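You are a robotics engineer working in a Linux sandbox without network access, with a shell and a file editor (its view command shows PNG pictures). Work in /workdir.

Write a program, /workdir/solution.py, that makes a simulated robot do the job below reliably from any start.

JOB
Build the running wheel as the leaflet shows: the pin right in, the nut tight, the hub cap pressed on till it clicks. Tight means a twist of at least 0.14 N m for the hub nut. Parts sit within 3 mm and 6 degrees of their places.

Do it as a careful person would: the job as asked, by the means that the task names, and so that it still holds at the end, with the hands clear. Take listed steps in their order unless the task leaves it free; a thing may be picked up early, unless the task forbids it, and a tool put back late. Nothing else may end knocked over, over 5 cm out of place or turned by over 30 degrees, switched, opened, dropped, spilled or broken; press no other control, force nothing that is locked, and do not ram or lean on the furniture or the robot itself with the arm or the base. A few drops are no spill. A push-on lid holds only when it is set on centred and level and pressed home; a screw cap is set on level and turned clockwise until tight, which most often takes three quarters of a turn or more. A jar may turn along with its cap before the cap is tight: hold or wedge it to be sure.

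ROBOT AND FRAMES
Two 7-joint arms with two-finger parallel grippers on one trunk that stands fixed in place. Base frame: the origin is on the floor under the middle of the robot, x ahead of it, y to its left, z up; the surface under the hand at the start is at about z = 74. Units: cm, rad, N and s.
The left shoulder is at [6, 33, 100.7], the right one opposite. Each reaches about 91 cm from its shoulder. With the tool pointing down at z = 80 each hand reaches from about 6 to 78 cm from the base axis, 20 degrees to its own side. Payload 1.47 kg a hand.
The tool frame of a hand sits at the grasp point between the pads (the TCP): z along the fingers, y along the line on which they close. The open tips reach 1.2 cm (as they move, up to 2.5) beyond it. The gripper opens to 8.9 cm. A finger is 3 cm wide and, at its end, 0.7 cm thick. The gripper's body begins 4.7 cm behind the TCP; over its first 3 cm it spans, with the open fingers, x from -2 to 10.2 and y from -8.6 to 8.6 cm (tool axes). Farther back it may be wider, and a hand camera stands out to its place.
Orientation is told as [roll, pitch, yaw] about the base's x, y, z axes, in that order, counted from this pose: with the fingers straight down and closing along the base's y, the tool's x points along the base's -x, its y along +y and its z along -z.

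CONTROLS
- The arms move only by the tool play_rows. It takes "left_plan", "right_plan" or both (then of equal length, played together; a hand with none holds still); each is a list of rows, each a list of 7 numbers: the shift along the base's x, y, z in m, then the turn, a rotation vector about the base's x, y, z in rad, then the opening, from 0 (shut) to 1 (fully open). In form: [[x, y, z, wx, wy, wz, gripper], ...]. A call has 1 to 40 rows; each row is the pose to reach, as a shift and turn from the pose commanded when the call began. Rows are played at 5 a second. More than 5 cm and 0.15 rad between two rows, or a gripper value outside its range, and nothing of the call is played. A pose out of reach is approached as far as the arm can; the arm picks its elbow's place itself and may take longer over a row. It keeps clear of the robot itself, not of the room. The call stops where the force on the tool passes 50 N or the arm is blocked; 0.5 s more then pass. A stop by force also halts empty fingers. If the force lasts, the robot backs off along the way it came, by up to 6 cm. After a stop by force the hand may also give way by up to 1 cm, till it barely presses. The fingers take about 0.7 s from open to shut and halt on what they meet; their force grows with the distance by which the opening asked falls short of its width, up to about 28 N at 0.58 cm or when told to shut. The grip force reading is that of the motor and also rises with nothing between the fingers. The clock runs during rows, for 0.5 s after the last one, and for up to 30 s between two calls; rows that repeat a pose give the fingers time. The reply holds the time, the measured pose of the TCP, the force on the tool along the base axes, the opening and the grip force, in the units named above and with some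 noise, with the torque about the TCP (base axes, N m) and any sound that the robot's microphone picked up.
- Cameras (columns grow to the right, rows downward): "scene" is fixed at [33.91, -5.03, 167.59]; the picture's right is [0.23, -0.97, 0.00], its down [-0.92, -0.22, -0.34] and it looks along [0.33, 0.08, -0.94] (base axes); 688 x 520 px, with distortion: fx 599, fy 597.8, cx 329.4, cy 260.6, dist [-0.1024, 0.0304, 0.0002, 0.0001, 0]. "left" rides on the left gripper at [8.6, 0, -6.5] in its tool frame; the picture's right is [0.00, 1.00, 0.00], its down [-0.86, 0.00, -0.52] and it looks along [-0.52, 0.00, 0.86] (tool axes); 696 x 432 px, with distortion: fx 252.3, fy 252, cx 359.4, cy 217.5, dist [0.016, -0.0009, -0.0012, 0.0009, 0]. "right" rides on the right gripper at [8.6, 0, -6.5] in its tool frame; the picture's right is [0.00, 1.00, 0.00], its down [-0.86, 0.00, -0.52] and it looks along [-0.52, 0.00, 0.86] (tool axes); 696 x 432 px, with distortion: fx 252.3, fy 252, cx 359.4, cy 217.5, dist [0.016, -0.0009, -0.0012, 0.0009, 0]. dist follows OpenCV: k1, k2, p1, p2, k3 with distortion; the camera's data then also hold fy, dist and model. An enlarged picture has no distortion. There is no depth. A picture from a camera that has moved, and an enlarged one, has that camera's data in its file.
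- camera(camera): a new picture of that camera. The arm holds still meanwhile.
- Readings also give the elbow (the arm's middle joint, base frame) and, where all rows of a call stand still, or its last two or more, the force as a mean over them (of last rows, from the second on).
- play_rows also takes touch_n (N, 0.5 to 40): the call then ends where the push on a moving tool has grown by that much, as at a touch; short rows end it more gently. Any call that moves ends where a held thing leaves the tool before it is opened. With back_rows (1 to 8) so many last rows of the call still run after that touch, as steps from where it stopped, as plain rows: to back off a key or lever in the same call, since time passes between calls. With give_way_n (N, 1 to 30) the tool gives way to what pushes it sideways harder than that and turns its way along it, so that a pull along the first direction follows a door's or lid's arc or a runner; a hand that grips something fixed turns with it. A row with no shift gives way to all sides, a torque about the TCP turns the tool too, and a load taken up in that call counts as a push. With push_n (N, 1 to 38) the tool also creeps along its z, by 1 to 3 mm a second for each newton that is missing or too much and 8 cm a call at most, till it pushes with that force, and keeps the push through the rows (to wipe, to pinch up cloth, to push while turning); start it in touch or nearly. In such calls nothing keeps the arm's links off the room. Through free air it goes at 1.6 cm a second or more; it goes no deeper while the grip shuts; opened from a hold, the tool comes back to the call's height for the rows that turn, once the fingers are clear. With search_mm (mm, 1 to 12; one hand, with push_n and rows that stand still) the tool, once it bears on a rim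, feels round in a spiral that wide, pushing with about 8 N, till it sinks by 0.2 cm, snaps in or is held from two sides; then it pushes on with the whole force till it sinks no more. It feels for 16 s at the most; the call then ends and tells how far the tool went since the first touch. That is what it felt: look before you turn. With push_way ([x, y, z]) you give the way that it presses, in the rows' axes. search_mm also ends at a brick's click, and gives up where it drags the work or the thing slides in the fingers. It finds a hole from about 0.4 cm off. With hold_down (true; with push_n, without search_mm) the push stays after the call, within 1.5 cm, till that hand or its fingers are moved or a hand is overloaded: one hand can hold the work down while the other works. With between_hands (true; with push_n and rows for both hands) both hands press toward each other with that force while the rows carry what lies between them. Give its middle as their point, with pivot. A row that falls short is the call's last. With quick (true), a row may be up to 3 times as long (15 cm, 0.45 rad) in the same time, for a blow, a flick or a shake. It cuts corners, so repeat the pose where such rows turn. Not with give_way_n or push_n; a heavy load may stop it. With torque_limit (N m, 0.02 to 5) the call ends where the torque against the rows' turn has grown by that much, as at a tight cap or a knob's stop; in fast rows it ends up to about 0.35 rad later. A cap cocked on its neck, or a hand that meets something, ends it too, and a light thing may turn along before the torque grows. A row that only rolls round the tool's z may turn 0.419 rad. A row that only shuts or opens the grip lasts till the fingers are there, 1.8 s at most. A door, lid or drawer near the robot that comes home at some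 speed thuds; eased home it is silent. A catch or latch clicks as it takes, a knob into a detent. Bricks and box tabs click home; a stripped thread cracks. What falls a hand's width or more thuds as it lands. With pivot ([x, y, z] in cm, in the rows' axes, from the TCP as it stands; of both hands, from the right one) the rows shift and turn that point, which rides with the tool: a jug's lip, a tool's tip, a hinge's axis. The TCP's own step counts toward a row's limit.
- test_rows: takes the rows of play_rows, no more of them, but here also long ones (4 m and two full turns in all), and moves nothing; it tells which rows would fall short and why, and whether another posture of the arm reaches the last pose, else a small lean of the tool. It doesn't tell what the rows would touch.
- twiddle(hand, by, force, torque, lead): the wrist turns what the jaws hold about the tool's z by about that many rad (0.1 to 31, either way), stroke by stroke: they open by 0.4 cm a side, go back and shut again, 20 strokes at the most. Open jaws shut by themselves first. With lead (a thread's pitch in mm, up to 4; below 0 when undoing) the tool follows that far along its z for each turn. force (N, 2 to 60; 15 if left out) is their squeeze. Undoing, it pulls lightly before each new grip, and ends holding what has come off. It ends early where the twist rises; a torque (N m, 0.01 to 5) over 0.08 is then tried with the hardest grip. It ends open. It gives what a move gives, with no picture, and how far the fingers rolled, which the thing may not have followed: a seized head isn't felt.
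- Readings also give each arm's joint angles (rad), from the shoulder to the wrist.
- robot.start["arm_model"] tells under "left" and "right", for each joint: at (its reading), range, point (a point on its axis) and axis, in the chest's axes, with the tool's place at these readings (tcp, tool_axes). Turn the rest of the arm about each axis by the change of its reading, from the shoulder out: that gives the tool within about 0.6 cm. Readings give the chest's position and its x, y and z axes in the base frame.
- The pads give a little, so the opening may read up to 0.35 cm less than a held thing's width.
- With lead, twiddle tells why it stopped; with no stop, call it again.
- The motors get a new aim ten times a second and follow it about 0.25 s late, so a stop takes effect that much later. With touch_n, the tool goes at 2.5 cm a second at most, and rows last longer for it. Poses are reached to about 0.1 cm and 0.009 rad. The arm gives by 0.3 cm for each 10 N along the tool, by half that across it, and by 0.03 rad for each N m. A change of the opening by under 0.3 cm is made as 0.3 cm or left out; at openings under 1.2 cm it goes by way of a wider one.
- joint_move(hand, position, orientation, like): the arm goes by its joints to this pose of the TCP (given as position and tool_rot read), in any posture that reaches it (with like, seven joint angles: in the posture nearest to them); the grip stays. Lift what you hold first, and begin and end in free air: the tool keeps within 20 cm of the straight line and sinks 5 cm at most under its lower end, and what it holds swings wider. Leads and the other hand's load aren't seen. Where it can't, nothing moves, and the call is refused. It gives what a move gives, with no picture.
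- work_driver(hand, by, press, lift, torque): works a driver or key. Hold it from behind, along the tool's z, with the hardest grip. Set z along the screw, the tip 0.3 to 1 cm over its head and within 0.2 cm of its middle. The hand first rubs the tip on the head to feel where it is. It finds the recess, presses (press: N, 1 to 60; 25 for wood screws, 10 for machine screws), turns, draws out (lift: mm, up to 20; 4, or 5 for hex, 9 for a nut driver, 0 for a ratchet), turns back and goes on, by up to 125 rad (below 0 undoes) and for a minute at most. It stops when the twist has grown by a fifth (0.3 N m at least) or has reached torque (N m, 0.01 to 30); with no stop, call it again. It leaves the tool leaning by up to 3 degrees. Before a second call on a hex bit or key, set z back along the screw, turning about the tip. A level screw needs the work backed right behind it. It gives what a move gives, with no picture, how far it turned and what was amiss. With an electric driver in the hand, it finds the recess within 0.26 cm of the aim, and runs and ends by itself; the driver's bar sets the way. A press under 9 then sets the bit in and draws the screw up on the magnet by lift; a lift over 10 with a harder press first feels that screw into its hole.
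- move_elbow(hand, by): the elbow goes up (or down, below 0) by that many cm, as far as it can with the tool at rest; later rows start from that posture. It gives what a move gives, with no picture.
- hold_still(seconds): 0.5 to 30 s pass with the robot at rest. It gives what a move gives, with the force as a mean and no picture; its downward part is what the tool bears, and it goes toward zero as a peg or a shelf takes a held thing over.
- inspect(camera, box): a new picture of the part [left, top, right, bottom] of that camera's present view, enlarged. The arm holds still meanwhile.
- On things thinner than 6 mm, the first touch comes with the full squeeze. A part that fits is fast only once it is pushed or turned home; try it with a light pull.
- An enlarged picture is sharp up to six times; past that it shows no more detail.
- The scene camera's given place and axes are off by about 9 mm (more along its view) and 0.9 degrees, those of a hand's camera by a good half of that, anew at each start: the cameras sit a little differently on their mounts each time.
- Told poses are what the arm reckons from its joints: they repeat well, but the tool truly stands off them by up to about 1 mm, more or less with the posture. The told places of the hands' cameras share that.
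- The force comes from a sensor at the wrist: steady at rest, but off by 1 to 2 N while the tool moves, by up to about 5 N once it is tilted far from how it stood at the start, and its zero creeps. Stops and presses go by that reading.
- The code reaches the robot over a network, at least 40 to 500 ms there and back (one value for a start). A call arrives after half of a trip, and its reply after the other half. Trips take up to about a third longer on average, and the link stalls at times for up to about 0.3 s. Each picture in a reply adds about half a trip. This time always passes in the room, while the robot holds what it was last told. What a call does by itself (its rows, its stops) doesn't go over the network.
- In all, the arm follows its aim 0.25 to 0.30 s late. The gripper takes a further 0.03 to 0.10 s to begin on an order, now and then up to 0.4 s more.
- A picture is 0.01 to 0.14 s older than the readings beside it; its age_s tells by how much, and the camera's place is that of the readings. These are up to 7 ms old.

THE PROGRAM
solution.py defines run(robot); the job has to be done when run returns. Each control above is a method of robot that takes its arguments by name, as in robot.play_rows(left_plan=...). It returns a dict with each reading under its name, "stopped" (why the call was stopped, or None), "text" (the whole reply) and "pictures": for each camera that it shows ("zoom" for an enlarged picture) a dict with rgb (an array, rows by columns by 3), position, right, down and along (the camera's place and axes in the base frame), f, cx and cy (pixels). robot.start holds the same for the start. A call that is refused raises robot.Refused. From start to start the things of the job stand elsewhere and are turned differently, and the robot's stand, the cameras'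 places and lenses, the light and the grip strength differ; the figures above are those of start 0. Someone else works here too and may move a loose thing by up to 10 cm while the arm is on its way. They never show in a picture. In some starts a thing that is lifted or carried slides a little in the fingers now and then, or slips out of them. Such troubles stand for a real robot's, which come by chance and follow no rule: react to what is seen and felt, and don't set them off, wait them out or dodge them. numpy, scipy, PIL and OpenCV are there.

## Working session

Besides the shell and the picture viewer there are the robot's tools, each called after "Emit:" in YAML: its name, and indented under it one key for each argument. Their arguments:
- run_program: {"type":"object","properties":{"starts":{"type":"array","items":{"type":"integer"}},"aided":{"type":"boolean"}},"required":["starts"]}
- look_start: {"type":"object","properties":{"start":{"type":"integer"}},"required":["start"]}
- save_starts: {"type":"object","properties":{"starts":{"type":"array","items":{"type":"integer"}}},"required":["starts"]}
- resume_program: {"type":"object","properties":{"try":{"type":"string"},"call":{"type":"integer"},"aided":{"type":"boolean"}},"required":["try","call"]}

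Start 0 reads:
time: 0.0
left_position: [42.59, 18.05, 105.41]
left_tool_rot: [0.0, 0.0, 0.002]
left_wrist_force: [0.0, 0.0, 0.0]
left_torque: [0.0, 0.0, 0.0]
left_opening: 8.88
left_finger_force: 0.1
left_joint angles: [0.632, -0.291, -0.209, 2.084, -0.061, 1.344, -2.697]
left_elbow: [3.8, 36.01, 130.21]
right_position: [51.62, -29.62, 99.75]
right_tool_rot: [0.0, -0.002, 0.0]
right_wrist_force: [0.0, 0.0, 0.0]
right_torque: [0.0, 0.0, 0.0]
right_opening: 8.88
right_finger_force: 0.1
right_joint angles: [1.471, -0.258, -1.292, 2.014, -0.265, 1.211, -2.857]
right_elbow: [10.39, -39.5, 129.42]
chest position: [-0.0, 0.01, 100.7]
chest axes: [[1.0, 0.0004, 0.0], [-0.0004, 1.0, 0.0], [0.0, 0.0, 1.0]]
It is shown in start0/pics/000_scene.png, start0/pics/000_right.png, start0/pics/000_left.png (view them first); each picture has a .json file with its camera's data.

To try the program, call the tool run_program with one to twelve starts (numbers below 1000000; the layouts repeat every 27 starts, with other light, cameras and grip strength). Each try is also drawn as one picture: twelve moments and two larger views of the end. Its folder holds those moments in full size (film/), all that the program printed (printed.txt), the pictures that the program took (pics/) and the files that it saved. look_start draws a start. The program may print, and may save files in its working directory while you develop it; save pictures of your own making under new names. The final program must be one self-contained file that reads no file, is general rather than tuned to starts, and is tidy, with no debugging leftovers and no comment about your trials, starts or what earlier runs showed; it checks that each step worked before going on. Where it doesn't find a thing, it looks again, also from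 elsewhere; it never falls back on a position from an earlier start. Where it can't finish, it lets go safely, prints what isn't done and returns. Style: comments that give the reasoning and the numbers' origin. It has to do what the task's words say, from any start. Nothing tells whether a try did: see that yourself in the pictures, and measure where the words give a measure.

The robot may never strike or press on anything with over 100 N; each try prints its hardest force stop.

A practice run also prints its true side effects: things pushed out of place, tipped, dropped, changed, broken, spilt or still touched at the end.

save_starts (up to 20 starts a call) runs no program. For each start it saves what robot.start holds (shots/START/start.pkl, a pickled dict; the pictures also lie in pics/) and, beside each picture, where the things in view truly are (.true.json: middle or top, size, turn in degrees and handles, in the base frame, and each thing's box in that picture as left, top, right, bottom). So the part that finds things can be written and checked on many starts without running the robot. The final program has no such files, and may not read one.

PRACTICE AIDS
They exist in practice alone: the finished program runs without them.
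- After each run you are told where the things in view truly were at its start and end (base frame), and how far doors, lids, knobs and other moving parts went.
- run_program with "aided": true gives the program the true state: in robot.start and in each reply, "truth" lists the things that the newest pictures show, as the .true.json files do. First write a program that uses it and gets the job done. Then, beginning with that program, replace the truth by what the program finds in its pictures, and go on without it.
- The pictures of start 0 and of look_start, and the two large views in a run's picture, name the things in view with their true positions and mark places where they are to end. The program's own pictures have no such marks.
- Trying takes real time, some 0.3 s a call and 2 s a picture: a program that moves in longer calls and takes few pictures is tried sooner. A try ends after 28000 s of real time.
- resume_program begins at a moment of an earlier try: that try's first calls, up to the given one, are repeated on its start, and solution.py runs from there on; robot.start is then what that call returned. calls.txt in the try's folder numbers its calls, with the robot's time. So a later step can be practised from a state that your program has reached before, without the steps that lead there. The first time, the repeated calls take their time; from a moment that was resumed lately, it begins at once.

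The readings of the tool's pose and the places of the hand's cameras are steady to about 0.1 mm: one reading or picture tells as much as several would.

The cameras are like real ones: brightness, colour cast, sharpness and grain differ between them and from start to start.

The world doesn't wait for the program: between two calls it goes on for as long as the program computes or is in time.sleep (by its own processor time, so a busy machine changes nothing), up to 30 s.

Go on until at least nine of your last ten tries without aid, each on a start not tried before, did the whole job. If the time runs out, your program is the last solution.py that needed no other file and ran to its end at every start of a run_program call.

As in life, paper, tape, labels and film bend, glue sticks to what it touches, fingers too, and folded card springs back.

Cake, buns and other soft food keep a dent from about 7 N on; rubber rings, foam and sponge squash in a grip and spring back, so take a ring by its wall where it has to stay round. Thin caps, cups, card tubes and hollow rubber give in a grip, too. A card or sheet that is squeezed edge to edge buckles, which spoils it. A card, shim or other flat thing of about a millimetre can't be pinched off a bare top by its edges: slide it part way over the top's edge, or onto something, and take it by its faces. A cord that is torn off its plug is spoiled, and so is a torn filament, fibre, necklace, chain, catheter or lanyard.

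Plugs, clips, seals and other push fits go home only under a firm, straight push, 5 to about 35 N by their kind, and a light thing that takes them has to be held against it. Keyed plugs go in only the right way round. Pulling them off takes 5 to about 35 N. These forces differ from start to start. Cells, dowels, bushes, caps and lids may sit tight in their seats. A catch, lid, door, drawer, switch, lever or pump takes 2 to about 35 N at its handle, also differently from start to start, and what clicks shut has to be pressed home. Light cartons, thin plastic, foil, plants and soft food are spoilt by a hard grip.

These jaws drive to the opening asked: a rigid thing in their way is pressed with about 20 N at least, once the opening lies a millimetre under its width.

```bash
cd /workdir; ls -laR . | head -50; cat start0/pics/*.json; nproc; free -g
```

```text
.:
total 16
drwxr-xr-x  4 agent agent 4096 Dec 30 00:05 .
drwxr-xr-x 22 root  root  4096 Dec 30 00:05 ..
drwxr-xr-x  2 agent agent 4096 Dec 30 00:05 pics
drwxr-xr-x  3 agent agent 4096 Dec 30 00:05 start0

./pics:
total 8
drwxr-xr-x 2 agent agent 4096 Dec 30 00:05 .
drwxr-xr-x 4 agent agent 4096 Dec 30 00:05 ..

./start0:
total 12
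drwxr-xr-x 3 agent agent 4096 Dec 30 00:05 .
drwxr-xr-x 4 agent agent 4096 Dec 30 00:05 ..
drwxr-xr-x 2 agent agent 4096 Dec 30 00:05 pics

./start0/pics:
total 1296
drwxr-xr-x 2 agent agent   4096 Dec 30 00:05 .
drwxr-xr-x 3 agent agent   4096 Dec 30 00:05 ..
-rw-r--r-- 1 agent agent    267 Jan  1  1970 000_left.json
-rw-r--r-- 1 agent agent 372184 Jan  1  1970 000_left.png
-rw-r--r-- 1 agent agent    270 Jan  1  1970 000_right.json
-rw-r--r-- 1 agent agent 448272 Jan  1  1970 000_right.png
-rw-r--r-- 1 agent agent    274 Jan  1  1970 000_scene.json
-rw-r--r-- 1 agent agent 482039 Jan  1  1970 000_scene.png
{"position": [33.87, 18.1, 111.84], "right": [-0.0005, 1.0, 0.0009], "down": [0.8559, -0.0, 0.5171], "along": [0.5171, 0.001, -0.8559], "f": 252.3, "cx": 359.4, "cy": 217.5, "fy": 252.0, "dist": [0.016, -0.0009, -0.0012, 0.0009, 0], "model": "radial", "age_s": 0.036}{"position": [42.9, -29.69, 106.14], "right": [-0.0002, 1.0, 0.0007], "down": [0.856, -0.0002, 0.5171], "along": [0.5171, 0.0007, -0.856], "f": 252.3, "cx": 359.4, "cy": 217.5, "fy": 252.0, "dist": [0.016, -0.0009, -0.0012, 0.0009, 0], "model": "radial", "age_s": 0.033}{"position": [33.91, -5.03, 167.59], "right": [0.2324, -0.9726, 0.0], "down": [-0.9155, -0.2188, -0.3376], "along": [0.3284, 0.0785, -0.9413], "f": 599.0, "cx": 329.4, "cy": 260.6, "fy": 597.8, "dist": [-0.1024, 0.0304, 0.0002, 0.0001, 0], "model": "radial", "age_s": 0.052}2
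               total        used        free      shared  buff/cache   available
Mem:               3           0           3           0           0           3
Swap:              0           0           0
```

View /workdir/start0/pics/000_scene.png

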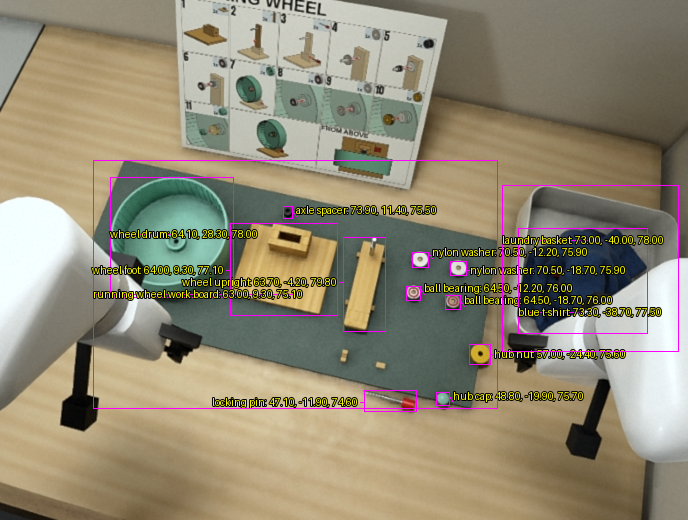

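View /workdir/start0/pics/000_right.png

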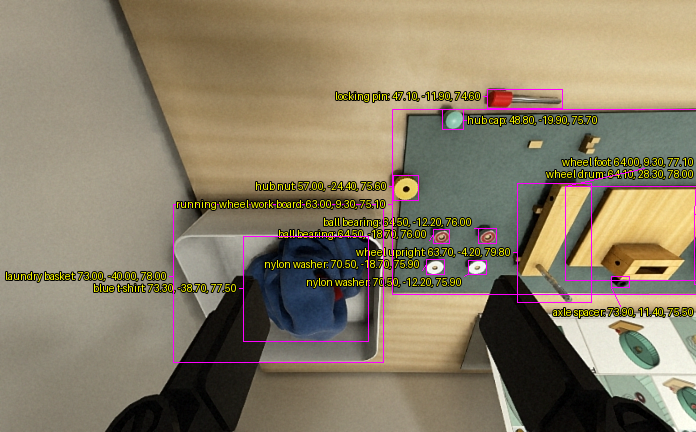

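View /workdir/start0/pics/000_left.png

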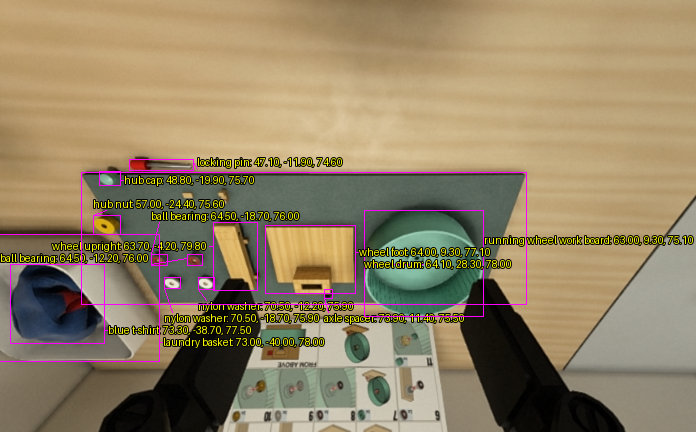

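Emit:
save_starts:
  starts: [0,1,2,3,4,5,6,7,8,9,10,11,12,13]

```text
shots/0: start.pkl, pics/000_scene.true.json, pics/000_right.true.json, pics/000_left.true.json
shots/1: start.pkl, pics/000_scene.true.json, pics/000_right.true.json, pics/000_left.true.json
shots/2: start.pkl, pics/000_scene.true.json, pics/000_right.true.json, pics/000_left.true.json
shots/3: start.pkl, pics/000_scene.true.json, pics/000_right.true.json, pics/000_left.true.json
shots/4: start.pkl, pics/000_scene.true.json, pics/000_right.true.json, pics/000_left.true.json
shots/5: start.pkl, pics/000_scene.true.json, pics/000_right.true.json, pics/000_left.true.json
shots/6: start.pkl, pics/000_scene.true.json, pics/000_right.true.json, pics/000_left.true.json
shots/7: start.pkl, pics/000_scene.true.json, pics/000_right.true.json, pics/000_left.true.json
shots/8: start.pkl, pics/000_scene.true.json, pics/000_right.true.json, pics/000_left.true.json
shots/9: start.pkl, pics/000_scene.true.json, pics/000_right.true.json, pics/000_left.true.json
shots/10: start.pkl, pics/000_scene.true.json, pics/000_right.true.json, pics/000_left.true.json
shots/11: start.pkl, pics/000_scene.true.json, pics/000_right.true.json, pics/000_left.true.json
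shots/12: start.pkl, pics/000_scene.true.json, pics/000_right.true.json, pics/000_left.true.json
shots/13: start.pkl, pics/000_scene.true.json, pics/000_right.true.json, pics/000_left.true.json
```

```bash
cd /workdir; ls -R shots | head -30; cat shots/0/pics/*scene*.true.json; python3 -c "
import pickle
s=pickle.load(open('shots/0/start.pkl','rb'))
for k,v in s.items():
    if k!='pictures': print(k, v)
print({k:(v if k!='rgb' else v.shape) for k,v in s['pictures']['scene'].items()})
"; python3 -V; pip list 2>/dev/null
```

```text
shots:
0
1
10
11
12
13
2
3
4
5
6
7
8
9

shots/0:
pics
start.pkl

shots/0/pics:
000_left.json
000_left.png
000_left.true.json
000_right.json
000_right.png
000_right.true.json
000_scene.json
000_scene.png
000_scene.true.json
{"time_s": 0.0, "things": [{"name": "wheel upright", "centre": [63.7, -4.2, 79.8], "size": [3.6, 14.6, 7.8], "yaw": -90.0, "tilt": 0, "foot_top_z": [75.9, 83.7], "box": [343, 237, 385, 331]}, {"name": "locking pin", "centre": [47.1, -11.9, 74.6], "size": [8.2, 1.6, 1.6], "yaw": -93.0, "tilt": 5, "foot_top_z": [73.5, 75.7], "box": [364, 390, 416, 411]}, {"name": "nylon washer", "centre": [70.5, -12.2, 75.9], "size": [2.6, 2.5, 0.4], "yaw": -90.0, "tilt": 0, "foot_top_z": [75.7, 76.1], "box": [412, 252, 428, 267]}, {"name": "nylon washer", "centre": [70.5, -18.7, 75.9], "size": [2.6, 2.5, 0.4], "yaw": -90.0, "tilt": 0, "foot_top_z": [75.7, 76.1], "box": [450, 261, 466, 275]}, {"name": "axle spacer", "centre": [73.9, 11.4, 75.5], "size": [1.6, 1.5, 1.2], "yaw": -72.0, "tilt": 0, "foot_top_z": [74.9, 76.1], "box": [283, 206, 292, 218]}, {"name": "ball bearing", "centre": [64.5, -12.2, 76.0], "size": [2.2, 2.2, 0.7], "yaw": -90.0, "tilt": 0, "foot_top_z": [75.7, 76.4], "box": [406, 286, 420, 300]}, {"name": "ball bearing", "centre":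 [64.5, -18.7, 76.0], "size": [2.2, 2.2, 0.7], "yaw": -90.0, "tilt": 0, "foot_top_z": [75.7, 76.4], "box": [445, 295, 460, 309]}, {"name": "wheel drum", "centre": [64.1, 28.3, 78.0], "size": [19.0, 19.0, 6.2], "yaw": -91.0, "tilt": 0, "foot_top_z": [74.9, 81.1], "box": [110, 177, 233, 297]}, {"name": "hub nut", "centre": [57.0, -24.4, 75.6], "size": [2.9, 2.9, 1.4], "yaw": -70.0, "tilt": 0, "foot_top_z": [74.9, 76.3], "box": [469, 344, 490, 364]}, {"name": "hub cap", "centre": [48.8, -19.9, 75.7], "size": [1.8, 1.8, 1.6], "yaw": 75.0, "tilt": 0, "foot_top_z": [74.9, 76.5], "box": [436, 392, 449, 405]}, {"name": "blue t-shirt", "centre": [73.3, -38.7, 77.5], "corners": [[63.1, -33.8, 74.8], [78.3, -50.5, 75.4], [83.2, -43.3, 74.6], [66.2, -29.1, 75.1]], "top_z": 85.3, "own_corners": [[65.5, -39.4, 74.5], [72.7, -38.4, 74.5], [78.3, -48.8, 74.5], [67.9, -31.1, 74.5]], "lies_open": 0.2, "neck": [81.8, -41.1, 74.9], "box": [518, 228, 647, 333]}, {"name": "laundry basket", "centre": [73.0, -40.0, 78.0], "size": [25.0, 26.0, 8.0], "yaw": -90.0, "tilt": 0, "foot_top_z": [74.0, 82.0], "box": [502, 185, 678, 351]}, {"name": "wheel foot", "centre": [64.0, 9.3, 77.1], "size": [15.0, 13.0, 4.4], "yaw": -90.0, "tilt": 0, "foot_top_z": [74.9, 79.3], "box": [230, 223, 337, 315]}, {"name": "running wheel work board", "centre": [63.0, 9.3, 75.1], "size": [68.0, 29.0, 2.2], "yaw": -90.0, "tilt": 0, "foot_top_z": [74.0, 76.2], "box": [93, 160, 497, 408]}]}stopped None
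text time: 0.0
left_position: [42.59, 18.05, 105.41]
left_tool_rot: [0.0, 0.0, 0.002]
left_wrist_force: [0.0, 0.0, 0.0]
left_torque: [0.0, 0.0, 0.0]
left_opening: 8.88
left_finger_force: 0.1
left_joint angles: [0.632, -0.291, -0.209, 2.084, -0.061, 1.344, -2.697]
left_elbow: [3.8, 36.01, 130.21]
right_position: [51.62, -29.62, 99.75]
right_tool_rot: [0.0, -0.002, 0.0]
right_wrist_force: [0.0, 0.0, 0.0]
right_torque: [0.0, 0.0, 0.0]
right_opening: 8.88
right_finger_force: 0.1
right_joint angles: [1.471, -0.258, -1.292, 2.014, -0.265, 1.211, -2.857]
right_elbow: [10.39, -39.5, 129.42]
chest position: [-0.0, 0.01, 100.7]
chest axes: [[1.0, 0.0004, 0.0], [-0.0004, 1.0, 0.0], [0.0, 0.0, 1.0]]
time 0.0
left_position [42.59, 18.05, 105.41]
left_tool_rot [0.0, 0.0, 0.002]
left_wrist_force [0.0, 0.0, 0.0]
left_torque [0.0, 0.0, 0.0]
left_opening 8.88
left_finger_force 0.1
left_joint angles [0.632, -0.291, -0.209, 2.084, -0.061, 1.344, -2.697]
left_elbow [3.8, 36.01, 130.21]
right_position [51.62, -29.62, 99.75]
right_tool_rot [0.0, -0.002, 0.0]
right_wrist_force [0.0, 0.0, 0.0]
right_torque [0.0, 0.0, 0.0]
right_opening 8.88
right_finger_force 0.1
right_joint angles [1.471, -0.258, -1.292, 2.014, -0.265, 1.211, -2.857]
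right_elbow [10.39, -39.5, 129.42]
chest position [-0.0, 0.01, 100.7]
chest axes [[1.0, 0.0004, 0.0], [-0.0004, 1.0, 0.0], [0.0, 0.0, 1.0]]
arm_model {'left': {'at': [0.63181, -0.29199, -0.20996, 2.08375, -0.06178, 1.34373, -2.69636], 'range': [[-3.05433, 3.05433], [-2.02458, 2.05949], [-3.05433, 3.05433], [-0.05236, 3.15905], [-3.05433, 3.05433], [-1.65806, 3.10669], [-3.05433, 3.05433]], 'point': [[6.0, 33.0, 0.0], [6.0, 33.0, 0.0], [-0.81, 37.98, 28.06], [3.81, 35.96, 29.54], [35.72, 21.3, 29.38], [35.72, 21.3, 29.38], [42.58, 18.03, 19.68]], 'axis': [[0.0, 0.0, -1.0], [0.5906, 0.807, 0.0], [0.2323, -0.17, -0.9577], [0.4165, 0.9071, -0.06], [-0.8798, 0.4189, 0.2247], [0.4299, 0.9029, 0.0003], [-0.0006, 0.0, 1.0]], 'slides': [False, False, False, False, False, False, False], 'tcp': [42.59, 18.03, 4.7], 'tool_axes': [[-1.0, -0.0008, -0.0006], [-0.0008, 1.0, 0.0], [0.0006, 0.0, -1.0]]}, 'right': {'at': [1.47096, -0.25813, -1.29067, 2.01394, -0.26581, 1.21143, -2.8571], 'range': [[-3.05433, 3.05433], [-2.02458, 2.05949], [-3.05433, 3.05433], [-0.05236, 3.15905], [-3.05433, 3.05433], [-1.65806, 3.10669], [-3.05433, 3.05433]], 'point': [[6.0, -33.0, 0.0], [6.0, -33.0, 0.0], [5.25, -40.44, 28.33], [10.42, -39.55, 28.7], [44.29, -31.76, 23.69], [44.29, -31.76, 23.69], [51.59, -29.63, 13.99]], 'axis': [[0.0, 0.0, 1.0], [-0.995, 0.0996, 0.0], [-0.0254, -0.254, 0.9669], [-0.1825, 0.9521, 0.2453], [0.8988, 0.2627, -0.3509], [-0.2808, 0.9598, -0.0007], [0.001, -0.0004, -1.0]], 'slides': [False, False, False, False, False, False, False], 'tcp': [51.61, -29.64, -0.99], 'tool_axes': [[-1.0, -0.0002, -0.001], [-0.0002, 1.0, -0.0004], [0.001, -0.0004, -1.0]]}}
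{'position': array([ 33.91,  -5.03, 167.59]), 'right': array([ 0.2324, -0.9726,  0.    ]), 'down': array([-0.9155, -0.2188, -0.3376]), 'along': array([ 0.3284,  0.0785, -0.9413]), 'f': 599.0, 'cx': 329.4, 'cy': 260.6, 'fy': 597.8, 'dist': array([-1.024e-01,  3.040e-02,  2.000e-04,  1.000e-04,  0.000e+00]), 'model': 'radial', 'age_s': 0.052, 'rgb': (520, 688, 3)}
Python 3.13.15
```

Emit:
save_starts:
  starts: [14,15,16,17,18,19,20,21,22,23,24,25,26]

```text
shots/14: start.pkl, pics/000_scene.true.json, pics/000_right.true.json, pics/000_left.true.json
shots/15: start.pkl, pics/000_scene.true.json, pics/000_right.true.json, pics/000_left.true.json
shots/16: start.pkl, pics/000_scene.true.json, pics/000_right.true.json, pics/000_left.true.json
shots/17: start.pkl, pics/000_scene.true.json, pics/000_right.true.json, pics/000_left.true.json
shots/18: start.pkl, pics/000_scene.true.json, pics/000_right.true.json, pics/000_left.true.json
shots/19: start.pkl, pics/000_scene.true.json, pics/000_right.true.json, pics/000_left.true.json
shots/20: start.pkl, pics/000_scene.true.json, pics/000_right.true.json, pics/000_left.true.json
shots/21: start.pkl, pics/000_scene.true.json, pics/000_right.true.json, pics/000_left.true.json
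shots/22: start.pkl, pics/000_scene.true.json, pics/000_right.true.json, pics/000_left.true.json
shots/23: start.pkl, pics/000_scene.true.json, pics/000_right.true.json, pics/000_left.true.json
shots/24: start.pkl, pics/000_scene.true.json, pics/000_right.true.json, pics/000_left.true.json
shots/25: start.pkl, pics/000_scene.true.json, pics/000_right.true.json, pics/000_left.true.json
shots/26: start.pkl, pics/000_scene.true.json, pics/000_right.true.json, pics/000_left.true.json
```

```bash
cd /workdir; cat > solution.py <<'E'
def run(robot):
    print(dir(robot))
    r=robot.inspect(camera="scene", box=[165,0,455,200])
    print(r['text']); print({k:(v if k!='rgb' else v.shape) for k,v in r['pictures']['zoom'].items()})
    for b in ([170,0,310,105],[290,0,445,105],[170,75,310,180],[290,85,445,195],[225,200,345,320],[330,225,400,340],[395,240,480,320],[330,335,500,420],[105,170,240,300]):
        robot.inspect(camera="scene", box=b)
E
python3 -c "
import numpy, scipy, cv2, PIL; print(numpy.__version__, scipy.__version__, cv2.__version__, PIL.__version__)
import matplotlib"
```

```text
2.3.5 1.16.1 4.12.0 12.3.0Traceback (most recent call last):
  File "<string>", line 3, in <module>
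    import matplotlib
ModuleNotFoundError: No module named 'matplotlib'
```

Emit:
run_program:
  starts: [0]
  aided: true

```text
start 0: the program ran to its end; ended at 4 s after 10 calls; force stops 0; side effects: none; picture: runs/003_start0/film.png
truly, at the start (base frame, cm): wheel upright middle [63.7, -4.2, 79.8], turned -90.0 degrees; locking pin middle [47.1, -11.9, 74.6], turned -93.0 degrees; nylon washer middle [70.5, -12.2, 75.9], turned -90.0 degrees; nylon washer middle [70.5, -18.7, 75.9], turned -90.0 degrees; axle spacer middle [73.9, 11.4, 75.5], turned -72.0 degrees; ball bearing middle [64.5, -12.2, 76.0], turned -90.0 degrees; ball bearing middle [64.5, -18.7, 76.0], turned -90.0 degrees; wheel drum middle [64.1, 28.3, 78.0], turned -91.0 degrees; hub nut middle [57.0, -24.4, 75.6], turned -70.0 degrees; hub cap middle [48.8, -19.9, 75.7], turned 75.0 degrees; blue t-shirt middle [73.3, -38.7, 77.5], its own corners (two of the hem, then the upper outer ends) [[65.5, -39.4, 74.5], [72.7, -38.4, 74.5], [78.3, -48.8, 74.5], [67.9, -31.1, 74.5]], the middle of its top edge [81.8, -41.1, 74.9], 20% lying open; laundry basket middle [73.0, -40.0, 78.0], turned -90.0 degrees; wheel foot middle [64.0, 9.3, 77.1], turned -90.0 degrees; running wheel work board middle [63.0, 9.3, 75.1], turned -90.0 degrees
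truly, at the end (base frame, cm): wheel upright middle [63.7, -4.2, 79.8], turned -90.0 degrees; locking pin middle [47.1, -11.9, 74.6], turned -93.0 degrees; nylon washer middle [70.5, -12.2, 75.9], turned -90.0 degrees; nylon washer middle [70.5, -18.7, 75.9], turned -90.0 degrees; axle spacer middle [73.9, 11.4, 75.5], turned -72.0 degrees; ball bearing middle [64.5, -12.2, 76.0], turned -90.0 degrees; ball bearing middle [64.5, -18.7, 76.0], turned -90.0 degrees; wheel drum middle [64.1, 28.3, 78.0], turned -91.0 degrees; hub nut middle [57.0, -24.4, 75.6], turned -70.0 degrees; hub cap middle [48.8, -19.9, 75.7], turned 75.0 degrees; blue t-shirt middle [73.3, -38.7, 77.5], its own corners (two of the hem, then the upper outer ends) [[65.5, -39.4, 74.5], [72.7, -38.4, 74.5], [78.3, -48.8, 74.5], [67.9, -31.1, 74.5]], the middle of its top edge [81.8, -41.1, 74.9], 20% lying open; laundry basket middle [73.0, -40.0, 78.0], turned -90.0 degrees; wheel foot middle [64.0, 9.3, 77.1], turned -90.0 degrees; running wheel work board middle [63.0, 9.3, 75.1], turned -90.0 degrees
['Refused', '__class__', '__delattr__', '__dict__', '__dir__', '__doc__', '__eq__', '__firstlineno__', '__format__', '__ge__', '__getattr__', '__getattribute__', '__getstate__', '__gt__', '__hash__', '__init__', '__init_subclass__', '__le__', '__lt__', '__module__', '__ne__', '__new__', '__reduce__', '__reduce_ex__', '__repr__', '__setattr__', '__sizeof__', '__static_attributes__', '__str__', '__subclasshook__', '__weakref__', '_answer', '_n', 'start']
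2.31 times; it has an f, cx and cy of its own
{'position': array([ 33.91,  -5.03, 167.59]), 'right': array([ 0.2324, -0.9726,  0.    ]), 'down': array([-0.9155, -0.2188, -0.3376]), 'along': array([ 0.3284,  0.0785, -0.9413]), 'f': 1385.1, 'cx': 390.5, 'cy': 638.4, 'age_s': 0.08, 'rgb': (516, 688, 3)}
```

```bash
cd /workdir; ls -R runs; cat runs/003_start0/calls.txt
```

```text
runs:
003_start0

runs/003_start0:
calls.txt
film
film.png
pics
printed.txt
solution.py

runs/003_start0/film:
00_0s.png
01_0s.png
02_0s.png
03_0s.png
04_0s.png
05_0s.png
06_4s.png
07_4s.png
08_4s.png
09_4s.png
10_4s.png
11_4s.png

runs/003_start0/pics:
000_left.json
000_left.png
000_right.json
000_right.png
000_scene.json
000_scene.png
001_zoom.json
001_zoom.png
002_zoom.json
002_zoom.png
003_zoom.json
003_zoom.png
004_zoom.json
004_zoom.png
005_zoom.json
005_zoom.png
006_zoom.json
006_zoom.png
007_zoom.json
007_zoom.png
008_zoom.json
008_zoom.png
009_zoom.json
009_zoom.png
010_zoom.json
010_zoom.png
1 0.2 s inspect
2 0.5 s inspect
3 0.9 s inspect
4 1.2 s inspect
5 1.6 s inspect
6 1.9 s inspect
7 2.5 s inspect
8 2.8 s inspect
9 3.2 s inspect
10 3.6 s inspect
```

```bash
cd /workdir; cat > mont.py <<'E'
import sys, cv2, numpy as np
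def mont(files, out, cols=2, w=None):
    ims=[cv2.imread(f) if isinstance(f,str) else f for f in files]
    if w: ims=[cv2.resize(i,(w,int(i.shape[0]*w/i.shape[1])),interpolation=cv2.INTER_AREA if w<i.shape[1] else cv2.INTER_CUBIC) for i in ims]
    H=max(i.shape[0] for i in ims); W=max(i.shape[1] for i in ims)
    rows=(len(ims)+cols-1)//cols
    M=np.zeros((rows*H,cols*W,3),np.uint8)
    for k,i in enumerate(ims):
        M[(k//cols)*H:(k//cols)*H+i.shape[0],(k%cols)*W:(k%cols)*W+i.shape[1]]=i
    cv2.imwrite(out,M)
if __name__=='__main__':
    mont(sys.argv[4:], sys.argv[1], int(sys.argv[2]), int(sys.argv[3]) or None)
E
mkdir -p v; python3 mont.py v/a.png 2 0 runs/003_start0/pics/00[2345]_zoom.png;  python3 mont.py v/b.png 3 0 runs/003_start0/pics/00[6789]_zoom.png runs/003_start0/pics/010_zoom.png runs/003_start0/pics/001_zoom.png
```

```text
(no output)
```

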